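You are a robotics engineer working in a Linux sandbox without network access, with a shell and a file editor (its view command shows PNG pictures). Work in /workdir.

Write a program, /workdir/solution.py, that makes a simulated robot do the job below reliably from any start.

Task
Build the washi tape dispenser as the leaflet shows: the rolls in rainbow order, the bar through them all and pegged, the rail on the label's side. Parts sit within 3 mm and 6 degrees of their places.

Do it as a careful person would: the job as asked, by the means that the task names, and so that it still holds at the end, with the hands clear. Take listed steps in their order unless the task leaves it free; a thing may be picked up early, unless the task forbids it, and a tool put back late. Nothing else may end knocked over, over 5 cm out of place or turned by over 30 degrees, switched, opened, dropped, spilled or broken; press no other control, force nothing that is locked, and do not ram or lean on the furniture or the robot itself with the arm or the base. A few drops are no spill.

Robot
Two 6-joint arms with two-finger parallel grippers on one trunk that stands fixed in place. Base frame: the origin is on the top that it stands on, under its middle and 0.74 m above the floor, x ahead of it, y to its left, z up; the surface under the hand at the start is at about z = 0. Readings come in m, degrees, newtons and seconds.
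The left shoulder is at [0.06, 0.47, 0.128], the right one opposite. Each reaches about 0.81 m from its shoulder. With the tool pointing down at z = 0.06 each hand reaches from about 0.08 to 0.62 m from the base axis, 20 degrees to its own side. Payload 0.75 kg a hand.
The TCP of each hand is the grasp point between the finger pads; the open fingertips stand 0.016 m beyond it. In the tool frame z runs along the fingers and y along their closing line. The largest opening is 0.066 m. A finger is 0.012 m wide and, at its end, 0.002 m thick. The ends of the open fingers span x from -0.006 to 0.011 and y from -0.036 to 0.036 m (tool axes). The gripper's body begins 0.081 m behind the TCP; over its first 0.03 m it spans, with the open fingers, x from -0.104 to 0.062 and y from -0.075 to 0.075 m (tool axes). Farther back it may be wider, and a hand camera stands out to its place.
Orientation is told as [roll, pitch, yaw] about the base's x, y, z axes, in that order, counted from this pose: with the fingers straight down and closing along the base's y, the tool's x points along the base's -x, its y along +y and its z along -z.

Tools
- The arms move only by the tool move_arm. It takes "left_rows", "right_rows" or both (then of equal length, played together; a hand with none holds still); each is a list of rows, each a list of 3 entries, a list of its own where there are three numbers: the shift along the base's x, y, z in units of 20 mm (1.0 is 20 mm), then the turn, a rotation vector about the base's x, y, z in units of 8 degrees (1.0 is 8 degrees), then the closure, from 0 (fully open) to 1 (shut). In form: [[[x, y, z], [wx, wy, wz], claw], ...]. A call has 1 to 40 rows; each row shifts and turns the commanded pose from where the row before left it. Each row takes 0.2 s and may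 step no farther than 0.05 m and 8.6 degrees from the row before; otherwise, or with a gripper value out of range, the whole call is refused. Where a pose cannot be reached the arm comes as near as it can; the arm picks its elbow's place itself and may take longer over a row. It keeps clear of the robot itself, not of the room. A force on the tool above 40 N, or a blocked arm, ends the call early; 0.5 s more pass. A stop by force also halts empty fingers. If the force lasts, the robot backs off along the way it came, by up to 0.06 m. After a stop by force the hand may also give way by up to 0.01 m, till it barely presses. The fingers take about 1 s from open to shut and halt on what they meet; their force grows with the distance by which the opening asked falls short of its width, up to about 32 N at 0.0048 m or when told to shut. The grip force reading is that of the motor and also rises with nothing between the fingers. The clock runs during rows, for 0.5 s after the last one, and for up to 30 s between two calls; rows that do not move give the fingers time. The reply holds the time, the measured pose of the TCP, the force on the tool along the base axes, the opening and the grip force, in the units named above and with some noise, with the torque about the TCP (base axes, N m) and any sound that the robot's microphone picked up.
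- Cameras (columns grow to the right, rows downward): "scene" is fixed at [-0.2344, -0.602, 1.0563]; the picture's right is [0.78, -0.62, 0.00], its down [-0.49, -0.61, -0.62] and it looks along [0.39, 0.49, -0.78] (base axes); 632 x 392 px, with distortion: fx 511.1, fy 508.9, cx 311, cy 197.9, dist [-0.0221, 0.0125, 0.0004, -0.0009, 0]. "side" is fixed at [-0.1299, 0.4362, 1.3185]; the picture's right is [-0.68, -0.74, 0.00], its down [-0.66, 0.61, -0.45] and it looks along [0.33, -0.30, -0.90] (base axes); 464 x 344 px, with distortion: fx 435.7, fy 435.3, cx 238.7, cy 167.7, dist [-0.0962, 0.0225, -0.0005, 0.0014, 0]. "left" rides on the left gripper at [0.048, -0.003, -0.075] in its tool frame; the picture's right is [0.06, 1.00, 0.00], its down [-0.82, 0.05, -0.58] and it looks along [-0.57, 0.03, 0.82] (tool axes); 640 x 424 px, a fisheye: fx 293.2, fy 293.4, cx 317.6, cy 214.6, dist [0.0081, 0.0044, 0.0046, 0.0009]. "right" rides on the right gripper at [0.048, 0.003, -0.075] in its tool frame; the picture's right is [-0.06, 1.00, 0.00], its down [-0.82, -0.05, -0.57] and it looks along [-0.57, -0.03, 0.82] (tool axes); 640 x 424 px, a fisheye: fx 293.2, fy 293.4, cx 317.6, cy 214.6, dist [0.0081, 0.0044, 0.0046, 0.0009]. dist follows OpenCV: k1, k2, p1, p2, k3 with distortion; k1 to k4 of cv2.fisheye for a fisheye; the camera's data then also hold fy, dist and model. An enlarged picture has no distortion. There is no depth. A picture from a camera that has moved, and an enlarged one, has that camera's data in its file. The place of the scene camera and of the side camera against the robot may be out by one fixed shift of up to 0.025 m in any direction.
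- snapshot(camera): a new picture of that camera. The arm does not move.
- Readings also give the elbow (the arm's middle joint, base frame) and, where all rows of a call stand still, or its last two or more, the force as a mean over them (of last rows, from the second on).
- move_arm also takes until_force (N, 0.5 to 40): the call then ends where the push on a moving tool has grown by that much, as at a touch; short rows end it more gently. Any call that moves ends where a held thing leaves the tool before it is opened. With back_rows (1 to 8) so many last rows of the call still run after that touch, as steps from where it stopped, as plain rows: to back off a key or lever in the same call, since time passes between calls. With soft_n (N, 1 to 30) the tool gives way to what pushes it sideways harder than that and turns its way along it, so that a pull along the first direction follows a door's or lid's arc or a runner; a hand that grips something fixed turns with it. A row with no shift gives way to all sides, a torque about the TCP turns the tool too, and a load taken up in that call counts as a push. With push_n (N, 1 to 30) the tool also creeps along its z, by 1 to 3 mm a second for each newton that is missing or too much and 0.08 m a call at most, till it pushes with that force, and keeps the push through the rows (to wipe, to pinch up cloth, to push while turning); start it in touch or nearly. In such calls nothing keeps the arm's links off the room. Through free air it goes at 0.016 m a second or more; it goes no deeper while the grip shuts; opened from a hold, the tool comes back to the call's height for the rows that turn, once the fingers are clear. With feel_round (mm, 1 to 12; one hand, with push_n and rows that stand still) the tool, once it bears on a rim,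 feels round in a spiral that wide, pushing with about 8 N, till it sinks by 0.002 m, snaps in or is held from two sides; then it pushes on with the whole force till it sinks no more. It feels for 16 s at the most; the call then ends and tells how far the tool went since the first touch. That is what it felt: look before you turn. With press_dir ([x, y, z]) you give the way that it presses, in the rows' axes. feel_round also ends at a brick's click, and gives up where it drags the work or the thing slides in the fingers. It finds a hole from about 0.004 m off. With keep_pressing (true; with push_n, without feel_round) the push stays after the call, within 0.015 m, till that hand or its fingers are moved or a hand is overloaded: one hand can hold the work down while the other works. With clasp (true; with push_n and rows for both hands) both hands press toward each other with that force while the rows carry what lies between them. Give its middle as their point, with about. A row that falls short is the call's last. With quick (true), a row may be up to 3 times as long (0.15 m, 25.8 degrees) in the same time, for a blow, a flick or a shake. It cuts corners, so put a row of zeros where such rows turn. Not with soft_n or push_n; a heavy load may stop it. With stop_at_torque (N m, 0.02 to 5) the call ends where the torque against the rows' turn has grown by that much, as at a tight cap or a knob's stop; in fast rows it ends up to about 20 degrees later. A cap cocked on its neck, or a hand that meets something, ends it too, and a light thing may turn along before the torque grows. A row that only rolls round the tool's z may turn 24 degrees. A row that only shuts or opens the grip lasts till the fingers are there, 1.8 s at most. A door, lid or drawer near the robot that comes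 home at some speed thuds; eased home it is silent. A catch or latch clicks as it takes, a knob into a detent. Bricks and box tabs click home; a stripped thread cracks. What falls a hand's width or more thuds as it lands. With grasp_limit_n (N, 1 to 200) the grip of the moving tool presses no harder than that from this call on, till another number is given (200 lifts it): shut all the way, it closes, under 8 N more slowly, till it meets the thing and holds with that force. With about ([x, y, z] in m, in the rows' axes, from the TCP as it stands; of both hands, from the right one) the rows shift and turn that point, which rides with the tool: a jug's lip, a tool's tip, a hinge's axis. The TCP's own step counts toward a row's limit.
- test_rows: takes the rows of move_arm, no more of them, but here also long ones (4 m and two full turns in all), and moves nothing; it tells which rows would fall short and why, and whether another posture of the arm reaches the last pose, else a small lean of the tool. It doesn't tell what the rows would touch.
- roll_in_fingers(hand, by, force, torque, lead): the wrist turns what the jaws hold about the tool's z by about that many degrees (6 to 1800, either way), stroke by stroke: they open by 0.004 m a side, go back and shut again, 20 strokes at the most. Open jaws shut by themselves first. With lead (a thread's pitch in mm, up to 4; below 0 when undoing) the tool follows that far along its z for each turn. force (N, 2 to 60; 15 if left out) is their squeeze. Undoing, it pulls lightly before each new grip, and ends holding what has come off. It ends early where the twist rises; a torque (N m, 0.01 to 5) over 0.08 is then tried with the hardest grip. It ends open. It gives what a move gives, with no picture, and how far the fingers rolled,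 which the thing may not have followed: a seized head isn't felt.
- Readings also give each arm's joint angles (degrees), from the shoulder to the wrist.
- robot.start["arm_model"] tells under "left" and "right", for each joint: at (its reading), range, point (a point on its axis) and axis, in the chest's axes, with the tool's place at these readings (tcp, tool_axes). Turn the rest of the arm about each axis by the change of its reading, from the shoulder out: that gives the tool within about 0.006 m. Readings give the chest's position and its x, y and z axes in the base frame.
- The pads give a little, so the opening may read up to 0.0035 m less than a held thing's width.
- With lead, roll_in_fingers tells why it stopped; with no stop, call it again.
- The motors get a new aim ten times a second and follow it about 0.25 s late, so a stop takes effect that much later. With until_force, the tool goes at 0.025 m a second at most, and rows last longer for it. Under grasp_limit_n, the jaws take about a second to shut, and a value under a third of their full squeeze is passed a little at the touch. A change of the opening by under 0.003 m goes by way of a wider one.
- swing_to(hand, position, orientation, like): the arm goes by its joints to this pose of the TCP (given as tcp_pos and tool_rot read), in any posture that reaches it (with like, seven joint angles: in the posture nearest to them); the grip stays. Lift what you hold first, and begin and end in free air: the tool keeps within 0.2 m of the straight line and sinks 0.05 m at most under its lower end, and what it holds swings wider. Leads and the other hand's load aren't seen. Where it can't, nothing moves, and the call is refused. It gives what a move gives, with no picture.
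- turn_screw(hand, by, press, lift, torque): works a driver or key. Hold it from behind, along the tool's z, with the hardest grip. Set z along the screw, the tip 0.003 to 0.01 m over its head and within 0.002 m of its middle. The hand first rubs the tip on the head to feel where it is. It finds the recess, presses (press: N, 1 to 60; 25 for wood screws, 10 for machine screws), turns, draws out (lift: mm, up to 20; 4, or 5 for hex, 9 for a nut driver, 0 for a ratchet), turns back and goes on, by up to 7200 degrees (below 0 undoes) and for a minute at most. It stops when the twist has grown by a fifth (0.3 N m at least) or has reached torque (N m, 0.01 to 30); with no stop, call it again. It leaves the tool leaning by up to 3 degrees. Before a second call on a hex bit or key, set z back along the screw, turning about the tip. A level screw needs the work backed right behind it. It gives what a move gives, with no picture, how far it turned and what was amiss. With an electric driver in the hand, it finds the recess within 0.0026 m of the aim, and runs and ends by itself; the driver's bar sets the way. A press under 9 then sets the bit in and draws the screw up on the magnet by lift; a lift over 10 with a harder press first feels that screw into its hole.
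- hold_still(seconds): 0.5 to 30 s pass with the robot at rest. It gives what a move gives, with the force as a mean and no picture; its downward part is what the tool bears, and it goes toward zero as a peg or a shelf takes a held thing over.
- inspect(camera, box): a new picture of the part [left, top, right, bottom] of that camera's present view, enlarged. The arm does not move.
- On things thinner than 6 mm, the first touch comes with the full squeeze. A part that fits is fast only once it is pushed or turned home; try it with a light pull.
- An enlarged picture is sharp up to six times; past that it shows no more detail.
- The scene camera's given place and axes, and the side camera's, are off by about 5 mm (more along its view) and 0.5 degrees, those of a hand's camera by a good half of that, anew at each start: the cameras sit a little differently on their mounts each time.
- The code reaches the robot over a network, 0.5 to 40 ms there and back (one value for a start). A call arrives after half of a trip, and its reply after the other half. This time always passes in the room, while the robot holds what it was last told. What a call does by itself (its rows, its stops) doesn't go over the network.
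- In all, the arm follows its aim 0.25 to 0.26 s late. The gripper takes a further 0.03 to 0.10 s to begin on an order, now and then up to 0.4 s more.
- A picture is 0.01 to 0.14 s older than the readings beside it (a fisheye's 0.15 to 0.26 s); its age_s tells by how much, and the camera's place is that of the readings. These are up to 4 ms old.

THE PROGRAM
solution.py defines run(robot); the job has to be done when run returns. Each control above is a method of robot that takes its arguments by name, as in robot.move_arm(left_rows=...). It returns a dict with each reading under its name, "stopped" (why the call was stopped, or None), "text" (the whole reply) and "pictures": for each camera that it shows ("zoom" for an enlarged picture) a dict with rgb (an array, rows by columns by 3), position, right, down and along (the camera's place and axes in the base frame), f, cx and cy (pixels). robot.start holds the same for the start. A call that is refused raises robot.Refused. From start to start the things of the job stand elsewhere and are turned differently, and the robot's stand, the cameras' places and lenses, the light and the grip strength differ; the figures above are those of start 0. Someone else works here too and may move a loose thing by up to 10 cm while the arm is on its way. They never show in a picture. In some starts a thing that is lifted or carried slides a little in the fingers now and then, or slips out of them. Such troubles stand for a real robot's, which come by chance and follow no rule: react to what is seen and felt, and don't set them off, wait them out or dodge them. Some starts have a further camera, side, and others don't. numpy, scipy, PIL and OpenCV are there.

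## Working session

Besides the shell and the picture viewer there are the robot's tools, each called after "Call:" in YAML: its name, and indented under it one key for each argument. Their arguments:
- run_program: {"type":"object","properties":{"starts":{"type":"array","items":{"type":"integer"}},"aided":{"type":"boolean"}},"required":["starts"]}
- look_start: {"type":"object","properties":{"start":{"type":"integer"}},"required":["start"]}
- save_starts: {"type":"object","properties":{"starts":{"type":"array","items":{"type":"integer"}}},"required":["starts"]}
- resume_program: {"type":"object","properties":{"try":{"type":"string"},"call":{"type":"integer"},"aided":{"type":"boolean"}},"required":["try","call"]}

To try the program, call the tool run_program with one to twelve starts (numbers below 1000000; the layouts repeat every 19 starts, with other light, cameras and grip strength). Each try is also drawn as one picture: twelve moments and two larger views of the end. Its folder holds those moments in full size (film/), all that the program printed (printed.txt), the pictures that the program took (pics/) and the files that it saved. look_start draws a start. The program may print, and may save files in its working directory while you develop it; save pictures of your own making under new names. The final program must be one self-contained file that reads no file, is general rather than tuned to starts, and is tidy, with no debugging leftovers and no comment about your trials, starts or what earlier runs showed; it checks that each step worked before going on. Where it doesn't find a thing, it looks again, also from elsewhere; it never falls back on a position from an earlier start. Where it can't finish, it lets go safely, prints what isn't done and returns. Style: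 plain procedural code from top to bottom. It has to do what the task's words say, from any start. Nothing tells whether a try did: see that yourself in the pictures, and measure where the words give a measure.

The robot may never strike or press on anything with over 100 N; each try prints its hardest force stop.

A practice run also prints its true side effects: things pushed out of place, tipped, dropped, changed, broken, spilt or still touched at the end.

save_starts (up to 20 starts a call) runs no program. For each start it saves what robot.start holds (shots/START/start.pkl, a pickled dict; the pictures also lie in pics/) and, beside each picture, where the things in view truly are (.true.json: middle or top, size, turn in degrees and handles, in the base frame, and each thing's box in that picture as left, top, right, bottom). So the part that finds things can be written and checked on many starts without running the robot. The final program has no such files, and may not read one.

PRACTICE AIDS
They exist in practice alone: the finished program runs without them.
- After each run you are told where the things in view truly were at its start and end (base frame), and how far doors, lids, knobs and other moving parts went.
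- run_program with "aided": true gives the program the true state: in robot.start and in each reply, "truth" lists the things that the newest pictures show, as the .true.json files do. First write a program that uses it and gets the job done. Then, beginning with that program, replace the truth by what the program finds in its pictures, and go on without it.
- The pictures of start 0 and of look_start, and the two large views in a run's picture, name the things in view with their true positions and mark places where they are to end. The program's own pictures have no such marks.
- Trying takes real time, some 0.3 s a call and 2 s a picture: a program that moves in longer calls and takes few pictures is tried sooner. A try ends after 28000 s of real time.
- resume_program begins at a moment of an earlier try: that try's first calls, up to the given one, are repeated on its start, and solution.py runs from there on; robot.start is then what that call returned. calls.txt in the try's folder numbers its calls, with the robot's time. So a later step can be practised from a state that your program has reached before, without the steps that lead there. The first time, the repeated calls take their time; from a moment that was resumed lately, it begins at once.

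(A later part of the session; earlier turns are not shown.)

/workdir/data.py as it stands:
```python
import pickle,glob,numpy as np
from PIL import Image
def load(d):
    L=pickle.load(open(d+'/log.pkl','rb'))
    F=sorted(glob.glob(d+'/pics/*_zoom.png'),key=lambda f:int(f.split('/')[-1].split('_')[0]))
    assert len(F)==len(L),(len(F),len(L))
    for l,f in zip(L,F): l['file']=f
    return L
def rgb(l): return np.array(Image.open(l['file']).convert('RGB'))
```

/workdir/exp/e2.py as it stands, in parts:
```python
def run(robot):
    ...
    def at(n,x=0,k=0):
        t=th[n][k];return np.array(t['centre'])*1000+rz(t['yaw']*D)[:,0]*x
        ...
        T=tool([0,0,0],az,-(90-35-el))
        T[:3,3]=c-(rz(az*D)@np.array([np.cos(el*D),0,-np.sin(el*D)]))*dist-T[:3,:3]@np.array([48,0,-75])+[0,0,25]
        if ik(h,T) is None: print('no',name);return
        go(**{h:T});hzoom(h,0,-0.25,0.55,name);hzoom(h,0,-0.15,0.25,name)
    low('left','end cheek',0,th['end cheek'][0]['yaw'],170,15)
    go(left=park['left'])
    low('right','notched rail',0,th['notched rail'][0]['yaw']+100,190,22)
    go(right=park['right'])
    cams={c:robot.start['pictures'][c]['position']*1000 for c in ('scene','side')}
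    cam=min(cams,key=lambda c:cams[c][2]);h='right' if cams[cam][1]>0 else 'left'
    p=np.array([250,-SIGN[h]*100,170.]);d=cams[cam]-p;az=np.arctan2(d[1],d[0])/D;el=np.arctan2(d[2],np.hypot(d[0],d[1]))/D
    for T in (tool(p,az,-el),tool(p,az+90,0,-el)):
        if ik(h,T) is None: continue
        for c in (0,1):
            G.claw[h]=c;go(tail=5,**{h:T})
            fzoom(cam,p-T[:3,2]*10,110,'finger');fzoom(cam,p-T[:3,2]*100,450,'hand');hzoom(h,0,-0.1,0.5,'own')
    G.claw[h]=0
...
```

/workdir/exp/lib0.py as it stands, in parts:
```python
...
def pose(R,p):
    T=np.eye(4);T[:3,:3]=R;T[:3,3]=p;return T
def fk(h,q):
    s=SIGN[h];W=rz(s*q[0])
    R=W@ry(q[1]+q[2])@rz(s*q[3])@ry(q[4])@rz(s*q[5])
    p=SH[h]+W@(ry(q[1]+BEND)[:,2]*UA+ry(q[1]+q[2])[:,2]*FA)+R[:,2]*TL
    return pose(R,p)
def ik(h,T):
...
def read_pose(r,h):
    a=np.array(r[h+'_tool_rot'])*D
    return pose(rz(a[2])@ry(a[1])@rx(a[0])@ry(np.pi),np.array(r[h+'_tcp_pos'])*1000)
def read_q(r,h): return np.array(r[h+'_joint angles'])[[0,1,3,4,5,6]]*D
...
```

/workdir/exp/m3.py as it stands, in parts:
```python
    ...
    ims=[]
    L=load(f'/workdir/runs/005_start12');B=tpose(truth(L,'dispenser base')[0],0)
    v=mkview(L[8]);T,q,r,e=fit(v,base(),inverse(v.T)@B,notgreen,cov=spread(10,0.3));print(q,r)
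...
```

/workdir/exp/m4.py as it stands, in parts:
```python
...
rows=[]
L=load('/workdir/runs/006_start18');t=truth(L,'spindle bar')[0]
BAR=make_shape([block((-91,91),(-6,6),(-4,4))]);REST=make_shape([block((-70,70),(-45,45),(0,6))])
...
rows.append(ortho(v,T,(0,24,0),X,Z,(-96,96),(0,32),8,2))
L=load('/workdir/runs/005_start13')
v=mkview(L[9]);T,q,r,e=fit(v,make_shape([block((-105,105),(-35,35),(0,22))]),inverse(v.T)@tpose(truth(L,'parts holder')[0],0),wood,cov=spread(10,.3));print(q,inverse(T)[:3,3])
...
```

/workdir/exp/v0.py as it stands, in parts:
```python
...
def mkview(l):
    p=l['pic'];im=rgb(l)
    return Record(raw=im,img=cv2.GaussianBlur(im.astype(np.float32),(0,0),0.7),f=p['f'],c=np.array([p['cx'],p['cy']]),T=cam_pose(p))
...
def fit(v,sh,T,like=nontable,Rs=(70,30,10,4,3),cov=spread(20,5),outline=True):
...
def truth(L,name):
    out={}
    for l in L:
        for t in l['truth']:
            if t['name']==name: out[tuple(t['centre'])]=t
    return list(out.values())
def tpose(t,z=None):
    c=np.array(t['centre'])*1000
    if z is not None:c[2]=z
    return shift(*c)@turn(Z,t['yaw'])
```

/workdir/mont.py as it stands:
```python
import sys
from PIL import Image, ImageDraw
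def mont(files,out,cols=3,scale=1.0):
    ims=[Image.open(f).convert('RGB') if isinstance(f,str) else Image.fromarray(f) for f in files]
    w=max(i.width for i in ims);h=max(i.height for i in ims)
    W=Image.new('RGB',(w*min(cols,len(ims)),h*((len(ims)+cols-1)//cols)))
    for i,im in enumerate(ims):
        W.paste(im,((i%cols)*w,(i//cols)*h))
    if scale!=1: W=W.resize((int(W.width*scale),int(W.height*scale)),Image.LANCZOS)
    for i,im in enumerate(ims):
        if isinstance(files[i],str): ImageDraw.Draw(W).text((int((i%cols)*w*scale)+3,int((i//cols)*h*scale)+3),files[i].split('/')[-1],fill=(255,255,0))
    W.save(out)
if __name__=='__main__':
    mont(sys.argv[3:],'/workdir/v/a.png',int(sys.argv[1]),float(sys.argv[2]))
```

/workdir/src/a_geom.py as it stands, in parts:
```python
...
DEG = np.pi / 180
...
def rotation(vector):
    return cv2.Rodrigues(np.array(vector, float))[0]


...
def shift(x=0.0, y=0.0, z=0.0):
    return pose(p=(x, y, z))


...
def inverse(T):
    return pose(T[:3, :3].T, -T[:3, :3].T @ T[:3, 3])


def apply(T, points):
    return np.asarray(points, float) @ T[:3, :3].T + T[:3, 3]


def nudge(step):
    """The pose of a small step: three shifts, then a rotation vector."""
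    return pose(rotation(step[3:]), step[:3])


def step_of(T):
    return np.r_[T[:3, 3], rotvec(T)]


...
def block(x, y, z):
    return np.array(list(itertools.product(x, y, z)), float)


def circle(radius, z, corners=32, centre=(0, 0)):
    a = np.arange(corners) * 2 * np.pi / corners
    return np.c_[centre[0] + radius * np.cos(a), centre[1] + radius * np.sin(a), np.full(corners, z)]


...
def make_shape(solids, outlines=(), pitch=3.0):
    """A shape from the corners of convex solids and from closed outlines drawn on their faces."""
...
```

View /workdir/v/a.png

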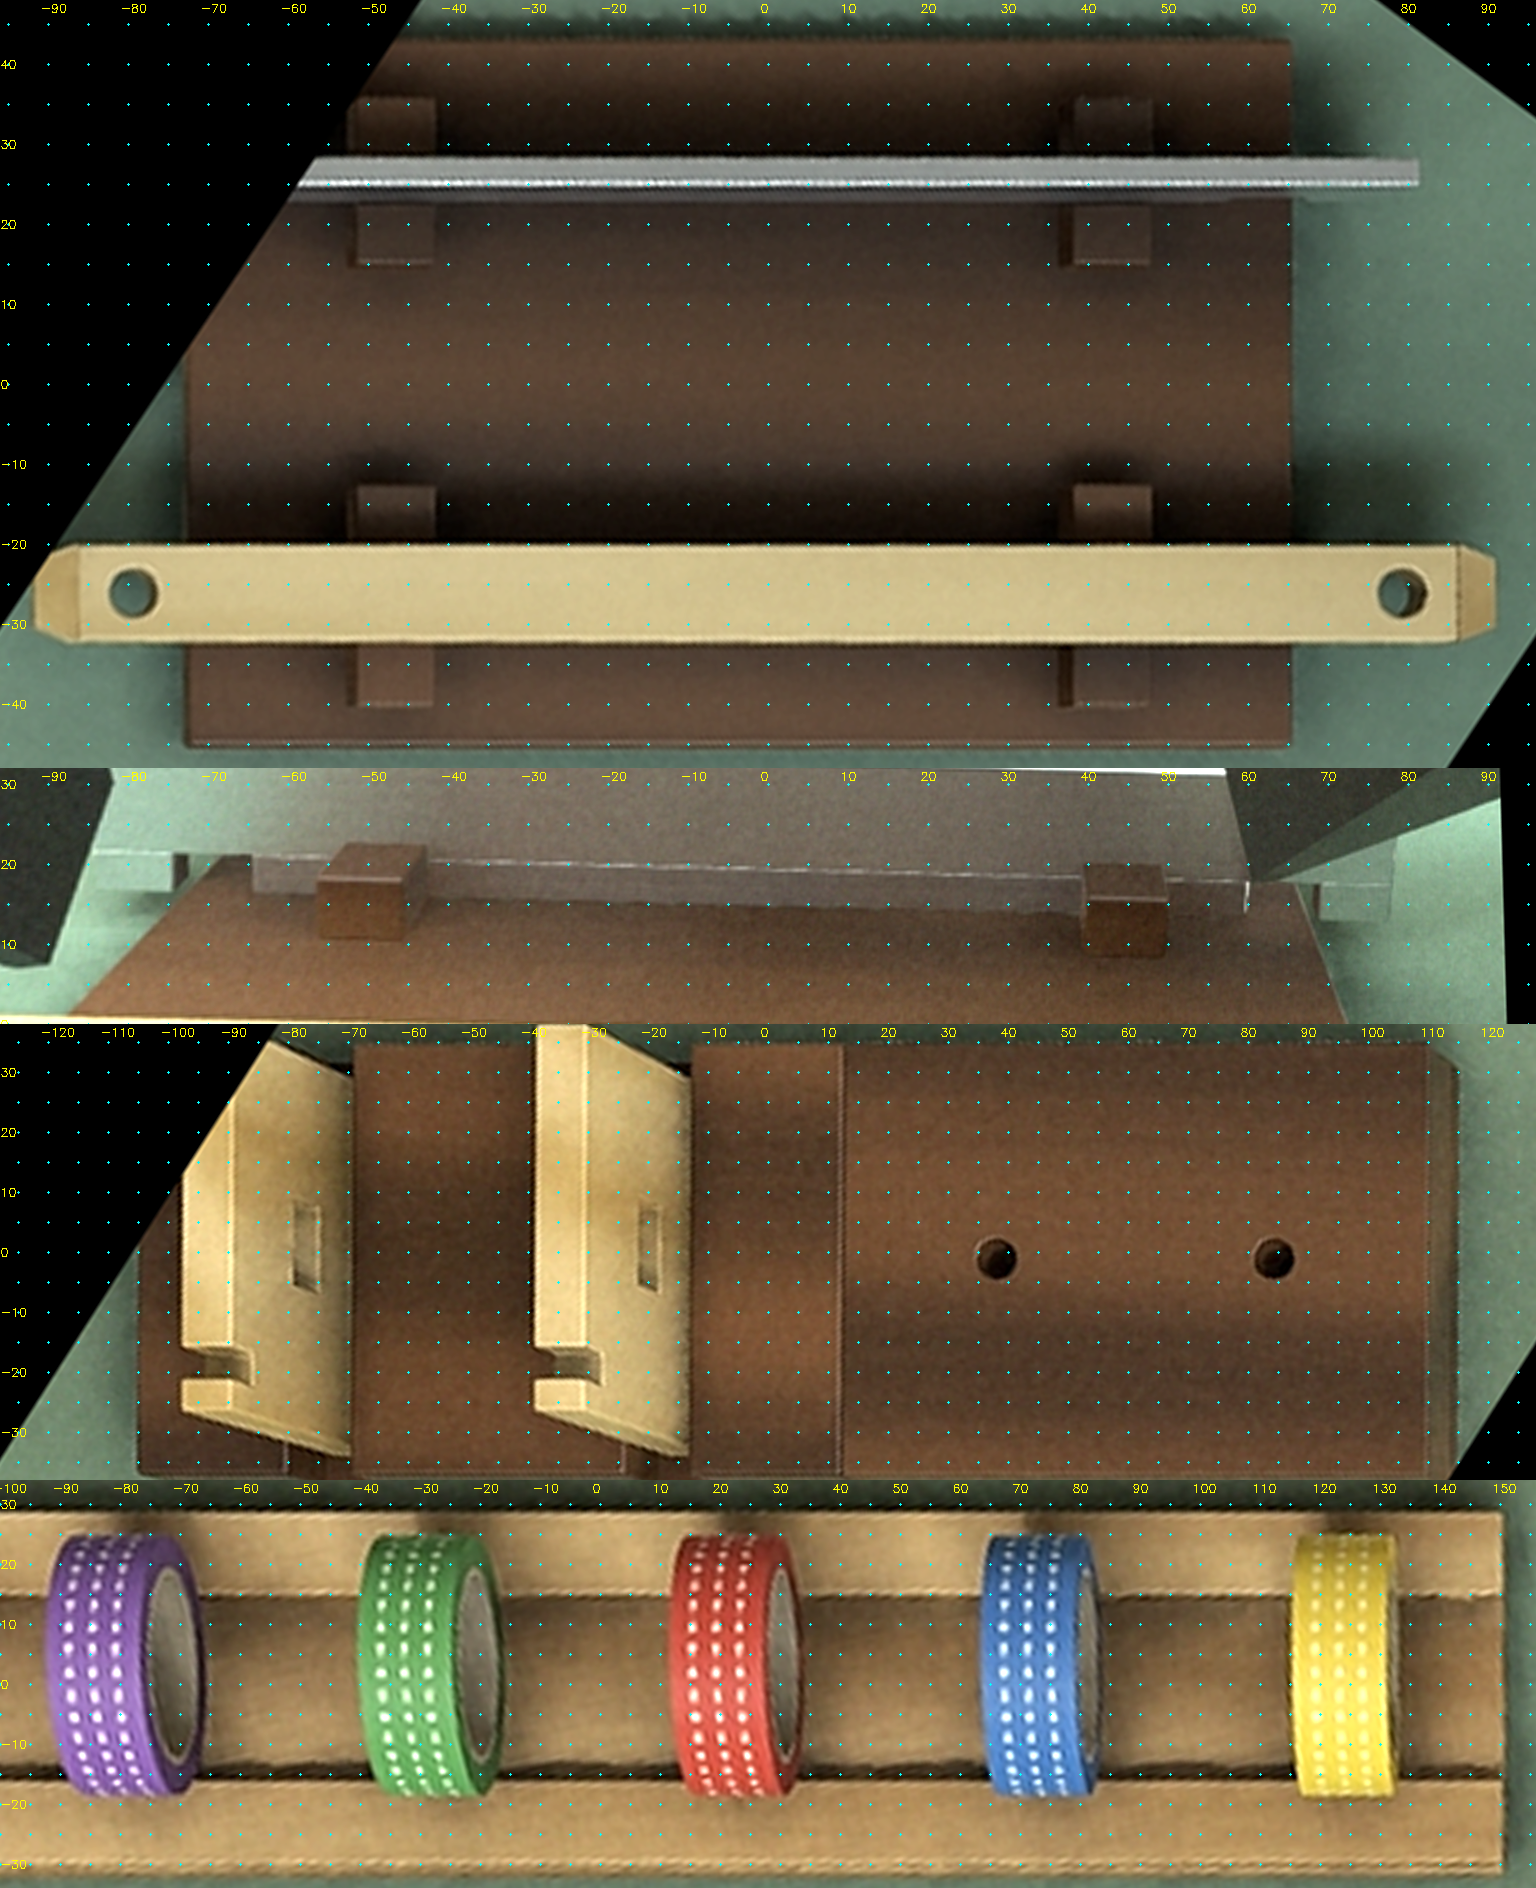

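View /workdir/v/b.png

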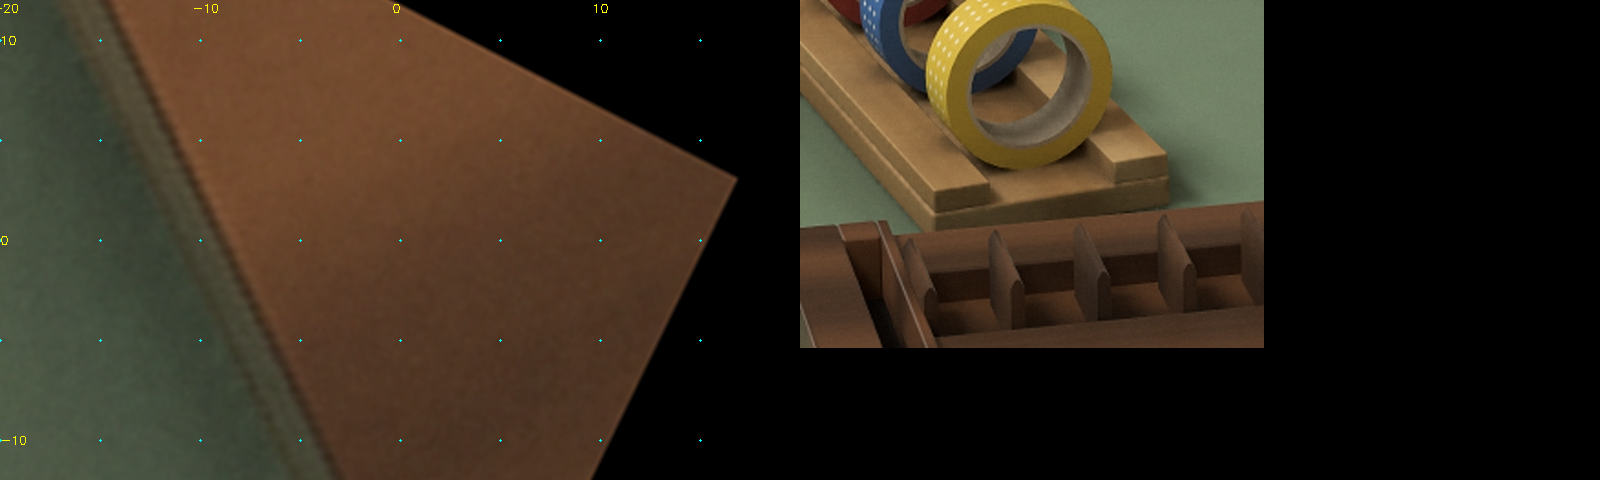

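```bash
cd /workdir
cd exp && cat > m5.py <<'E'
from m3 import *
def mirror(P): return P*[-1,1,1]
S=[block((-85,85),(-40,40),(0,19)),block((59,85),(-40,40),(19,23)),block((-85,-59),(-40,40),(19,23))]
BASE=make_shape(S)
out=[]
for s in (13,5,12,1):
    L=load(f'/workdir/runs/005_start{s}');B=tpose(truth(L,'dispenser base')[0],0)
    for i,l in enumerate(L):
        if l['tag']!='dispenser base' or l['cam'] not in('left','right'):continue
        v=mkview(l);T,q,r,e=fit(v,BASE,inverse(v.T)@B)
        H=(e.J.T*e.W)@e.J
        out.append(dict(s=s,i=i,h=l['cam'],T=T,q=q,r=r,H=H,B=B,C=v.T,read=l['read']))
print(np.round([o['q'] for o in out],2),np.median([o['r'] for o in out]))
pickle.dump(out,open('basefit.pkl','wb'))
E
cat > m6.py <<'E'
from v0 import *
import lib0
O=pickle.load(open('basefit.pkl','rb'))
np.set_printoptions(precision=2,suppress=True,linewidth=200)
def models(name,p,h,q,T,o):
    if name=='joints': return lib0.fk(h,q+p[:6]*DEG)
    if name=='joints+p': return shift(*p[6:9])@lib0.fk(h,q+p[:6]*DEG)
    if name=='world': return pose(rotation(p[:3]*DEG)@T[:3,:3],T[:3,3]+p[3:6])
    if name=='jointsR': return pose(lib0.fk(h,q+p[:6]*DEG)[:3,:3],T[:3,3]+p[6:9])
    if name=='world+tool': return pose(rotation(p[:3]*DEG)@T[:3,:3]@rotation(p[6:9]*DEG),T[:3,3]+p[3:6])
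    if name=='rigid': return pose(rotation(p[:3]*DEG),p[3:6])@T
for s in (13,5,12,1):
  for h in ('left','right'):
    D=[o for o in O if o['s']==s and o['h']==h and o['q']>0.6 and o['r']<0.45]
    for name,n in (('joints',6),('joints+p',9),('world',6),('jointsR',9),('world+tool',9)):
        def res(p):
            r=[]
            for o in D:
                T=lib0.read_pose(o['read'],h);q=lib0.ik(h,T)
                if q is None:q=lib0.read_q(o['read'],h)
                M=inverse(T)@o['C']
                C=models(name,p[6:],h,q,T,o)@shift(*p[:3])@M@nudge(np.r_[0,0,0,p[3:6]*DEG])
                d=step_of(inverse(o['B'])@C@o['T']);r+=list(d[:3])+list(d[3:]/DEG*2)
            return np.r_[r,p[:3]/3,p[3:6]/.3,p[6:]/30]
        f=least_squares(res,np.zeros(6+n),loss='soft_l1');r=f.fun[:6*len(D)].reshape(-1,6)/[1,1,1,2,2,2]
        print(s,h,len(D),name.ljust(10),np.sqrt((r**2).mean(0)),f.x)
E
python3 m5.py; python3 m6.py
```

```text
[0.89 0.89 1.   0.96 0.94 0.87 0.96 0.86 0.94 0.84 0.94 0.85 0.88 0.93
 0.92 0.89 0.95 0.96 0.79 0.95 0.97 0.72 0.78 0.94 0.94 0.9  0.96 0.85
 0.96 0.82 0.96 0.87 0.89 0.98 0.92 0.95 0.94 0.87 0.86 0.5  0.85 0.96
 0.79 0.94 1.   0.89 0.94 0.9  0.98 0.81 0.95 0.81 0.95 0.98 0.81 0.96
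 0.92 0.84 0.86 0.77 0.75 0.99 0.76 0.95 0.95 0.98 1.   0.94 0.97 0.96
 0.99 0.76 0.93 0.96 0.99 0.86 0.86 0.71 0.94 0.8  0.97 0.92 0.96 0.94
 0.77 0.82 0.95 0.95 0.73 0.75 0.78 0.89 0.85 0.9  0.79 0.93 0.86 0.99
 0.97 0.96 0.92 0.93 0.93 0.79 0.83 0.84 0.87 0.82 0.76 0.94 0.96 0.93] 0.34633399678098864
13 left 14 joints     [0.76 1.   0.64 0.28 0.5  0.16] [ 1.36  2.71 -5.56 -0.21  0.07  0.03  1.86  0.1   0.04 -2.3  -2.4  -3.79]
13 left 14 joints+p   [0.66 0.61 0.43 0.18 0.44 0.11] [  1.15   2.07  -8.34  -0.15   0.17   0.09   0.67   0.36  -0.89  -2.29  -1.88  -4.91 -11.04  -1.22  -5.24]
13 left 14 world      [1.93 1.02 2.47 0.39 0.93 0.56] [  1.19   3.35 -10.44  -0.26  -0.53   0.78  -1.79  -3.31  -4.34  -7.28  -9.58  -7.25]
13 left 14 jointsR    [1.15 0.97 2.46 0.2  0.55 0.12] [ 0.76  2.45 -8.89 -0.1   0.1   0.04  1.73 -0.23 -0.24 -2.39 -2.19 -3.86 -6.8  -9.11 -5.39]
13 left 14 world+tool [1.6  1.41 2.53 0.24 0.71 0.55] [  0.97   2.47 -11.07  -0.01   0.03   0.    -1.62  -3.11  -2.59  -7.08  -9.53  -7.63  -0.17  -0.33   2.82]
13 right 13 joints     [0.75 0.89 0.79 1.02 0.79 0.33] [ 0.94 -2.58 -0.9  -0.06  0.33  0.21  0.73  0.41 -0.01 -2.93  0.83 -2.89]
13 right 13 joints+p   [0.75 0.79 0.69 1.05 0.73 0.31] [ 0.79 -2.47 -0.18 -0.04  0.22  0.16  2.06  0.81 -0.06 -2.77  0.52 -1.63 10.89 -5.03  3.75]
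13 right 13 world      [1.39 1.18 1.65 1.04 0.58 0.52] [ 1.22 -2.43  3.04 -0.07  0.39  0.05 -2.04 -2.48  3.82  2.06 -3.7   0.32]
13 right 13 jointsR    [0.9  1.07 1.65 1.03 0.75 0.29] [ 1.24 -2.03  1.76 -0.09  0.27  0.18  1.53  0.37  0.37 -3.14  0.46 -2.09  1.99 -3.69 -1.02]
13 right 13 world+tool [1.23 1.29 1.66 1.02 0.57 0.51] [ 1.21 -2.11  3.15  0.03 -0.03 -0.   -2.01 -2.53  3.27  1.9  -3.85  0.56 -0.53 -0.18 -0.78]
5 left 12 joints     [0.72 0.95 0.58 0.27 0.3  0.19] [-3.07 -2.55 -2.33  0.08  0.02  0.04 -0.24  0.08  0.52  0.33 -0.65  2.43]
5 left 12 joints+p   [0.62 0.95 0.58 0.25 0.25 0.18] [-3.11 -3.01 -2.94  0.12  0.06  0.07 -1.17 -0.08  0.51  0.31 -0.52  1.52 -7.25 -3.12 -1.99]
5 left 12 world      [0.97 1.11 0.7  0.28 0.3  0.23] [-3.24 -2.83 -3.17  0.14  0.38 -0.3  -0.2   0.26  2.17  0.49 -0.05 -4.24]
5 left 12 jointsR    [0.77 0.97 0.71 0.25 0.25 0.19] [-3.11 -2.49 -3.3   0.1   0.03  0.05 -0.66  0.23  0.23  0.27 -0.52  2.03  0.65  0.01 -4.39]
5 left 12 world+tool [0.79 0.96 0.72 0.25 0.24 0.23] [-3.   -2.43 -3.34 -0.05 -0.03 -0.   -0.13  0.21  0.83  0.63 -0.01 -4.55 -0.08  0.19 -1.87]
5 right 10 joints     [0.81 0.8  1.15 1.46 0.48 0.1 ] [ 0.91  1.91 -3.17 -0.12  0.01 -0.01 -0.38 -0.46  0.82  1.59 -1.19  1.66]
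5 right 10 joints+p   [0.48 0.48 0.65 1.45 0.37 0.07] [ 0.73  2.08 -3.6  -0.07 -0.03 -0.04 -1.22  0.43 -0.23  1.69 -1.18  0.86 -8.73 -1.88  1.98]
5 right 10 world      [0.83 0.66 1.6  1.49 0.47 0.2 ] [ 0.81  2.21 -7.29 -0.07 -0.02  0.06  1.43  1.22 -2.09 -1.91  1.36 -3.43]
5 right 10 jointsR    [0.74 0.5  1.55 1.44 0.37 0.07] [ 0.82  2.21 -6.01 -0.08 -0.04 -0.04 -1.18 -0.   -0.01  1.69 -1.    0.93 -1.79  1.09 -2.16]
5 right 10 world+tool [0.89 0.59 1.61 1.47 0.48 0.2 ] [ 0.84  2.13 -7.32 -0.01  0.03  0.    1.46  1.2  -1.85 -1.87  1.38 -3.41  0.03 -0.08  0.33]
12 left 12 joints     [1.06 0.78 1.05 0.97 0.43 0.13] [ 1.65  0.72 -4.44  0.16  0.07  0.04  0.3   0.4  -0.7  -1.18  0.74  0.68]
12 left 12 joints+p   [1.2  0.7  0.94 0.92 0.42 0.12] [ 1.74  0.7  -3.83  0.15  0.08  0.05  1.01 -0.06 -0.31 -1.19  0.85  1.37  7.07  0.29 -1.41]
12 left 12 world      [1.21 0.98 1.03 1.04 0.42 0.3 ] [ 1.73 -0.19 -2.08  0.11  0.55 -0.61  1.04 -0.85 -0.71  1.32  0.11  1.87]
12 left 12 jointsR    [1.12 0.72 1.05 0.92 0.43 0.12] [ 1.68  0.58 -2.53  0.17  0.07  0.04  1.17 -0.15 -0.15 -1.29  0.8   1.54  1.19  0.25  1.46]
12 left 12 world+tool [1.17 0.73 1.04 0.9  0.45 0.27] [ 1.84  0.6  -1.88  0.    0.01  0.    0.87 -1.04 -1.99  1.23  0.29  1.95 -0.17  0.17 -2.2 ]
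12 right 12 joints     [0.77 0.57 0.96 0.61 0.58 0.26] [-1.05 -0.84  1.89 -0.08 -0.11 -0.07 -0.26 -0.45  0.72  0.29 -0.24  2.52]
12 right 12 joints+p   [0.69 0.56 0.71 0.6  0.59 0.29] [-1.26 -0.86  1.56 -0.05 -0.13 -0.08  0.3  -0.04  0.02  0.36 -0.03  3.05  3.51 -4.08 -0.45]
12 right 12 world      [0.68 0.61 0.7  0.61 0.6  0.3 ] [-1.26  0.43  1.47 -0.07 -0.93  1.12  0.17  0.24 -1.26  0.19 -2.81 -0.39]
12 right 12 jointsR    [0.71 0.56 0.71 0.6  0.57 0.25] [-1.22 -0.86  1.7  -0.07 -0.12 -0.07 -0.23  0.18  0.18  0.36 -0.41  2.54  0.26 -2.81 -0.16]
12 right 12 world+tool [0.66 0.53 0.71 0.59 0.58 0.29] [-1.24 -0.94  1.44 -0.01 -0.01 -0.    0.14  0.32 -0.39  0.3  -2.78 -0.36  0.18 -0.06  2.41]
1 left 11 joints     [0.79 0.72 0.62 0.3  0.29 0.19] [-1.74 -0.27 -3.15  0.05 -0.1  -0.06 -0.46 -0.15  0.26  1.71 -0.61 -1.47]
1 left 11 joints+p   [0.52 0.4  0.49 0.28 0.25 0.17] [-1.78 -0.1  -4.81  0.04 -0.13 -0.08 -0.68  0.53 -0.85  1.68 -0.32 -1.63 -4.17  2.   -1.63]
1 left 11 world      [0.66 1.65 1.2  0.43 0.32 0.16] [-1.6   0.73 -2.67  0.05 -0.51  0.75 -1.46  1.06  0.25 -0.45 -1.26  1.31]
1 left 11 jointsR    [0.8  0.9  1.16 0.26 0.26 0.21] [-1.78  0.24 -3.8   0.05 -0.16 -0.1  -1.15 -0.02 -0.02  1.83 -0.57 -2.15 -0.72 -1.29  0.2 ]
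1 left 11 world+tool [0.95 0.98 1.18 0.32 0.25 0.12] [-1.82  0.09 -4.23 -0.05  0.    0.01 -1.36  1.44  2.6  -0.59 -1.48 -0.32  0.3   0.14  3.35]
1 right 14 joints     [0.51 0.65 0.58 0.26 0.46 0.11] [ 3.97 -0.58 -3.42 -0.07  0.07  0.05 -1.02 -0.19 -0.13  2.1   1.04 -2.15]
1 right 14 joints+p   [0.52 0.58 0.6  0.26 0.2  0.11] [ 3.7  -1.   -4.43 -0.05  0.07  0.06  0.32 -0.33 -0.39  2.17  1.27 -0.83 10.67 -6.09 -3.59]
1 right 14 world      [1.05 0.73 0.95 0.23 0.23 0.42] [ 3.95 -2.14 -1.83 -0.06  0.85 -1.23  0.59  2.38 -0.45  0.84 -4.85  3.86]
1 right 14 jointsR    [0.53 0.56 0.95 0.2  0.25 0.15] [ 3.87 -0.87 -2.24 -0.05  0.03  0.03 -0.12 -0.39 -0.39  2.44  1.34 -1.25  0.84 -4.8   3.43]
1 right 14 world+tool [0.81 0.66 0.91 0.27 0.22 0.4 ] [ 3.83 -0.8  -1.63  0.02 -0.01 -0.    0.6   2.38 -1.33  0.87 -4.89  4.13  0.01 -0.07 -2.47]
```

```bash
cd /workdir/exp && cat > m7.py <<'E'
from v0 import *
import lib0
O=pickle.load(open('basefit.pkl','rb'))
np.set_printoptions(precision=2,suppress=True,linewidth=200)
def tq(h,q,c):
    return np.array([-(apply(lib0.fk(h,q+e*1e-4),c)[2]-apply(lib0.fk(h,q),c)[2])/1e-4 for e in np.eye(6)])
for s,h in ((13,'right'),(5,'right'),(12,'left'),(13,'left')):
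    D=[o for o in O if o['s']==s and o['h']==h and o['q']>0.6 and o['r']<0.45];n=len(D)
    Q=[]
    for o in D:
        T=lib0.read_pose(o['read'],h);q=lib0.ik(h,T)
        Q.append(q if q is not None else lib0.read_q(o['read'],h))
    def res(p):
        r=[]
        for k,o in enumerate(D):
            T=lib0.read_pose(o['read'],h);M=inverse(T)@o['C']
            C=lib0.fk(h,Q[k]+np.r_[p[6:9],p[12+3*k:15+3*k]]*DEG)@shift(*p[:3])@M@nudge(np.r_[0,0,0,p[3:6]*DEG])
            d=step_of(inverse(o['B']@nudge(np.r_[p[9:11],0,0,0,p[11]*DEG]))@C@o['T']);r+=list(d[:3]*3)+list(d[3:]/DEG*5)
        return np.r_[r,p[:3]/3,p[3:6]/.3,p[9:12]/.3]
    f=least_squares(res,np.zeros(12+3*n));r=f.fun[:6*n].reshape(-1,6)/[3,3,3,5,5,5]
    print(s,h,np.sqrt((r**2).mean(0)),f.x[:9])
    for k in range(n): print('  ',f.x[12+3*k:15+3*k],tq(h,Q[k],[-10,0,-110])[3:],(Q[k]-Q[k-1])[3:]/DEG,r[k])
E
python3 m7.py
```

```text
13 right [0.34 0.52 0.68 0.88 0.74 0.22] [ 1.51 -3.62 -4.73 -0.08  0.05  0.07  0.72  0.12  1.25]
   [-3.38 -0.27 -1.82] [18.32 -9.99  1.02] [  3.7   -4.95 276.06] [-0.05  0.12  0.86 -0.21 -0.29  0.03]
   [-3.1 -0.7 -2.1] [  5.44 -10.57  -0.84] [ 10.62  13.09 -30.87] [-0.4  -0.4  -0.49  0.92 -1.    0.05]
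   [-3.11 -1.06 -1.62] [7.63 9.69 1.13] [ -0.95 -24.73 -20.02] [-0.22  0.69  1.24 -1.08 -0.32 -0.02]
   [-3.67 -1.03 -0.97] [31.19 22.65  1.23] [-21.89 -15.75 -20.  ] [ 0.92  0.39  0.05 -0.71  1.7  -0.4 ]
   [-2.47 -0.35 -1.8 ] [-18.73  -3.4    1.81] [ 34.66  41.28 -53.19] [ 0.05  0.36 -0.46 -0.63 -0.19 -0.22]
   [-2.34  0.05 -1.55] [ 3.72 -1.8  -0.45] [-15.38  12.62  -9.15] [-0.15  0.16  0.8  -0.66 -0.35 -0.05]
   [-2.6  -0.71 -2.18] [ 1.7  32.82 -0.71] [ -1.12 -45.54 -18.38] [ 0.53 -0.78 -1.18  1.    1.43 -0.49]
   [-2.33 -0.57 -2.63] [-26.18  23.35   0.48] [ 18.5   -2.01 -39.12] [-0.17 -1.27 -0.63  2.12 -0.49  0.41]
   [-2.46 -0.26 -1.68] [-17.6   15.03  -0.34] [ -9.77  13.51 -11.84] [-0.25  0.41  0.45 -0.76 -0.48  0.01]
   [-2.68  0.1  -1.67] [-3.65 -4.44  0.61] [-10.03  16.52 -10.74] [-0.12  0.28  0.4  -0.62 -0.4   0.09]
   [-2.77 -0.17 -2.14] [-40.83  -8.49  -1.04] [ 25.29  -7.78 -45.76] [-0.08  0.01 -0.38 -0.07 -0.38  0.  ]
   [-2.72  0.19 -1.88] [-30.91 -20.84  -0.18] [ -6.33  18.37 -11.44] [ 0.05  0.   -0.61  0.09 -0.19  0.01]
   [-3.06 -0.   -1.39] [ 11.2  -11.47   1.78] [-27.29 -14.63  -5.55] [ 0.09  0.21 -0.2  -0.47  0.28  0.09]
5 right [0.29 0.68 0.83 1.13 0.56 0.16] [ 1.66  2.03 -9.33 -0.12 -0.01 -0.03 -0.38 -0.89  2.79]
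   [ 1.7  -3.35  1.52] [ 4.71 11.24  1.35] [-11.16 -33.89 260.54] [ 0.12  0.18 -0.06 -0.44  0.27 -0.04]
   [ 1.62 -2.95  0.98] [-20.12  -5.14  -0.41] [ 16.43  18.64 -28.25] [-0.42  0.2   0.47 -0.18 -0.51  0.06]
   [ 1.84 -3.35  1.2 ] [-9.53  4.66  0.91] [ -7.34  -9.03 -19.83] [ 0.23  0.01 -0.64 -0.31  0.31 -0.11]
   [ 1.65 -2.97  1.51] [3.2  5.4  0.24] [ -9.02   9.5  -14.84] [-0.    0.08  0.53 -0.12  0.09 -0.01]
   [ 1.   -3.62  2.37] [33.68 21.35 -1.11] [-22.56 -26.45  -5.27] [ 0.29  0.43 -0.45 -0.96  0.92  0.26]
   [ 1.49 -2.77  1.31] [-18.85   5.14   2.16] [ 32.8   35.61 -39.59] [-0.33  0.19  1.21 -0.19 -0.19 -0.02]
   [ 2.29 -4.02  1.3 ] [-18.7   35.09   0.87] [ -1.53 -40.42 -26.48] [ 0.05 -2.08 -1.81  3.37  0.41 -0.37]
   [ 1.81 -3.15  2.02] [ 7.41  6.02 -1.04] [-19.29  25.97  -7.43] [ 0.22  0.11  0.85 -0.34  0.3   0.05]
   [ 1.73 -3.03  1.17] [-28.02   2.77   1.32] [ 20.26   1.37 -31.92] [-0.43  0.01 -0.49 -0.12 -1.03  0.09]
   [ 1.87 -2.45  1.26] [-24.56 -22.06  -1.11] [  1.41  18.71 -86.92] [-0.4   0.04  0.34  0.01 -0.72  0.1 ]
12 left [0.3  0.48 1.16 0.66 0.36 0.18] [ 2.03  0.31 -6.36 -0.17  0.03  0.03  0.26 -0.06  0.54]
   [-0.8  -0.5   1.64] [-14.55   1.58  -1.43] [ -19.77   10.72 -256.08] [-0.28  0.39  1.44 -0.17 -0.35  0.06]
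   [-1.11  0.05  1.61] [-34.01 -15.06  -0.94] [14.45 43.73 18.6 ] [-0.   -0.11 -0.28  0.17  0.18 -0.07]
   [-1.57 -0.48  1.21] [-46.43   1.4   -0.39] [  5.38 -36.13  31.21] [-0.8  -0.72 -3.25 -0.31 -0.12  0.1 ]
   [-1.23  0.26  1.61] [-11.24   6.14   0.75] [-21.31  32.47  60.86] [ 0.12  0.27 -0.42 -0.62  0.29  0.02]
   [-1.69 -0.69  2.98] [ 7.91 41.47 -1.63] [-13.06 -62.61  28.31] [-0.12 -0.95  0.08  1.7  -0.18  0.55]
   [-1.23  0.09  1.86] [-7.02  9.77  0.91] [13.94 41.92 10.3 ] [-0.09  0.52 -0.23 -1.01 -0.12  0.11]
   [-1.24 -0.09  1.88] [22.04 20.98 -0.53] [-15.94 -11.94  31.54] [-0.18  0.28 -0.48 -0.6  -0.55 -0.1 ]
   [-1.01  0.06  1.61] [-14.31   8.3    1.8 ] [24.21 10.35  4.5 ] [-0.    0.24  0.52 -0.31 -0.25  0.12]
   [-0.96 -0.18  1.74] [13.82 14.79  1.23] [-16.34 -13.27  33.38] [-0.19  0.23  0.03 -0.46 -0.37  0.01]
   [-1.02 -0.25  1.37] [14.22 10.18  1.3 ] [-0.02  2.83 20.11] [ 0.35 -0.09  0.7   0.3   0.72 -0.06]
   [-0.83 -0.25  1.37] [-5.63  7.56  0.6 ] [12.67 -1.16 11.49] [ 0.24  0.24  0.36 -0.28  0.47 -0.12]
   [-0.41 -0.27  0.9 ] [-25.08  13.99   0.12] [ 15.79 -16.91   5.78] [ 0.3   0.77  1.48  0.11  0.22 -0.14]
13 left [0.21 0.15 0.59 0.12 0.32 0.07] [ 1.67  1.42 -6.03 -0.08 -0.02 -0.02  1.82  0.09  0.13]
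   [-1.88 -2.67 -4.73] [ 5.12 24.21 -1.62] [ -18.    -13.33 -258.06] [-0.2   0.31 -0.73 -0.13  0.11  0.08]
   [-2.24 -2.52 -4.78] [-29.87 -20.3   -0.23] [25.13 51.3   0.79] [-0.31  0.04  0.36 -0.11 -0.48 -0.05]
   [-1.85 -2.83 -5.12] [-20.07   2.98  -0.8 ] [ -7.93 -28.06  24.7 ] [-0.1   0.12 -0.49 -0.14 -0.17 -0.01]
   [-2.04 -2.76 -4.9 ] [-17.41 -14.96   2.15] [-1.58 35.49 27.83] [ 0.21  0.33  1.2  -0.17  0.55 -0.12]
   [-2.13 -2.76 -5.02] [-9.52 -5.41  1.13] [-4.34 -4.63 21.87] [ 0.31  0.13  0.55 -0.02  0.62 -0.14]
   [-2.31 -2.85 -4.62] [10.19  2.85 -1.16] [-10.31 -12.53  27.12] [-0.12 -0.21 -0.78  0.12  0.07 -0.04]
   [-2.8  -2.66 -5.03] [-14.81   0.06   1.63] [17.54 14.48 11.62] [-0.11  0.03 -0.07 -0.07 -0.26  0.01]
   [-2.3  -2.73 -4.7 ] [ 5.52  5.85 -0.47] [-10.6  -18.12  25.09] [-0.02 -0.05 -0.74  0.01  0.04 -0.  ]
   [-2.73 -2.55 -4.84] [-21.1   -5.12   2.02] [17.9   4.07  7.68] [-0.1  -0.01  0.13  0.   -0.1  -0.01]
   [-2.56 -2.37 -4.88] [-15.65   2.06   1.41] [-1.28  0.14 24.54] [-0.09  0.01  0.47 -0.07  0.06 -0.01]
   [-2.75 -2.25 -5.09] [-24.73 -17.37  -0.62] [ 8.88 17.72 23.43] [-0.34  0.06  0.56 -0.19 -0.17 -0.1 ]
   [-2.19 -2.33 -4.75] [ 10.22 -18.1   -1.92] [-23.41 -11.28  27.07] [ 0.37 -0.19 -0.64  0.17  0.57 -0.07]
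   [-2.45 -2.52 -5.16] [-19.54  11.02   0.98] [ 21.42 -36.23   1.42] [ 0.05  0.02 -0.06  0.    0.09  0.03]
   [-1.96 -2.43 -5.19] [-3.92 10.54  0.56] [-13.41   0.97  34.9 ] [-0.08  0.04  0.16 -0.17 -0.17 -0.04]
```

```bash
cd /workdir/exp && sed -i 's/(0,19))/(8,19))/' m5.py && python3 m5.py | tail -1 && python3 m6.py | grep 'joints  ' | cut -c1-170; cat > c1.py <<'E'
from v0 import *
np.set_printoptions(precision=2,suppress=True,linewidth=200)
def feats(im):
    f=np.log(im.astype(np.float32)+6);return f[...,0]-f[...,1],f[...,2]-f[...,1],f[...,1]
for s in range(0,20):
    d=pickle.load(open(f'/workdir/shots/{s}/start.pkl','rb'));o=[]
    for c in ('left','right','scene'):
        im=cv2.GaussianBlur(d['pictures'][c]['rgb'],(0,0),1);a,b,l=feats(im)
        m=(a<-0.08)&(b<-0.04)&(l>3.7);w=(l>np.percentile(l,90))&(abs(a)<.12)&(b>-.25)&~m
        o+=[np.median(a[m]),np.median(b[m]),np.exp(np.median(l[m]))]
    if s%2==0 or s>12: print(s,np.array(o))
ims=[]
for d,h in (('005_start13','left'),('005_start13','right'),('005_start5','left'),('005_start1','left'),('005_start12','left'),('006_start18','right')):
    H=np.zeros((400,560));C=np.zeros((400,560,3))
    for l in load('/workdir/runs/'+d):
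        if l['cam']!=h: continue
        im=cv2.GaussianBlur(rgb(l),(0,0),1);a,b,L=feats(im);g=cv2.morphologyEx(im,cv2.MORPH_GRADIENT,np.ones((5,5))).max(2)<22
        x=np.clip((a[g]+1.2)*200,0,559).astype(int);y=np.clip((1.0-b[g])*150,0,399).astype(int)
        np.add.at(H,(y,x),1);np.add.at(C,(y,x),im[g])
    im=np.where(H[...,None]>5,np.clip(C/(H[...,None]+1e-9)*1.2,0,255),255).astype(np.uint8)
    for a in np.arange(-1,1.6,.25):
        cv2.putText(im,'%.2f'%a,(int((a+1.2)*200)-12,10),0,.35,(0,0,0))
        for b in np.arange(-1.5,1,.25): cv2.circle(im,(int((a+1.2)*200),int((1-b)*150)),1,(0,0,255),-1);cv2.putText(im,'%.2f'%b,(0,int((1-b)*150)+3),0,.35,(0,0,0))
    ims.append(im)
from mont import mont
mont(ims,'/workdir/v/a.png',3)
E
python3 c1.py
```

```text
 0.85 0.83 0.87 0.81 0.73 0.78 0.83 0.84 0.87 0.81 0.8  0.91 0.96 0.84] 0.33307434280019077
13 left 14 joints     [0.81 0.99 0.59 0.29 0.44 0.15] [ 1.41  2.92 -5.55 -0.2   0.03  0.    1.86  0.08  0.07 -2.3  -2.43 -3.8 ]
13 right 13 joints     [0.69 0.7  0.61 0.45 0.59 0.21] [ 0.07 -1.79 -1.02  0.17  0.14  0.11  0.68  0.86 -0.67 -2.85  1.35 -2.86]
5 left 12 joints     [0.73 0.91 0.57 0.2  0.27 0.17] [-2.81 -2.54 -2.33  0.    0.02  0.03 -0.23  0.2   0.34  0.33 -0.5   2.44]
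5 right 13 joints     [0.7  0.68 0.77 0.2  0.31 0.09] [ 0.7   2.11 -2.81 -0.1  -0.01 -0.02 -0.41 -0.41  0.71  1.64 -1.1   1.63]
12 left 13 joints     [0.39 0.26 0.69 0.22 0.42 0.12] [ 1.22  0.9  -3.39  0.19  0.04  0.02  0.36  0.38 -0.79 -1.23  0.83  0.74]
12 right 14 joints     [0.65 0.49 0.34 0.24 0.17 0.11] [-1.11 -0.75  2.41 -0.08 -0.13 -0.08 -0.26 -0.17  0.22  0.29  0.17  2.51]
1 left 13 joints     [0.84 0.72 0.71 0.35 0.35 0.19] [-2.3  -0.43 -2.11  0.17 -0.07 -0.04 -0.39 -0.35  0.42  1.6  -0.73 -1.36]
1 right 12 joints     [0.61 0.46 0.74 1.05 0.3  0.19] [ 3.65  0.12 -3.08 -0.03 -0.06 -0.04 -1.1  -0.19 -0.15  2.19  1.07 -2.2 ]
0 [ -0.16  -0.15 130.    -0.13  -0.17 129.    -0.2   -0.14 132.  ]
2 [ -0.12  -0.21 118.    -0.11  -0.22 108.    -0.14  -0.21 119.  ]
4 [ -0.1   -0.2  121.    -0.11  -0.19 151.    -0.13  -0.17 148.  ]
6 [ -0.21  -0.5  120.    -0.09  -0.21 117.    -0.09  -0.21 126.  ]
8 [ -0.17  -0.15 119.    -0.17  -0.13 122.    -0.18  -0.17 121.  ]
10 [ -0.12  -0.24 121.    -0.12  -0.22 104.    -0.11  -0.21 119.  ]
12 [ -0.13  -0.2  120.    -0.15  -0.2  117.    -0.14  -0.19 133.  ]
13 [ -0.18  -0.21 123.    -0.12  -0.23 125.    -0.12  -0.23 140.  ]
14 [ -0.17  -0.11 120.    -0.17  -0.12 131.    -0.15  -0.12 118.  ]
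15 [ -0.16  -0.16 109.    -0.13  -0.18 107.    -0.15  -0.18 122.  ]
16 [ -0.13  -0.23 101.    -0.26  -0.15 129.    -0.2   -0.18 126.  ]
17 [ -0.09  -0.22 119.    -0.14  -0.19 122.    -0.12  -0.2  123.  ]
18 [ -0.12  -0.23 146.    -0.15  -0.21 120.    -0.17  -0.19 124.  ]
19 [ -0.17  -0.17 131.    -0.13  -0.17 132.    -0.17  -0.15 118.  ]
```

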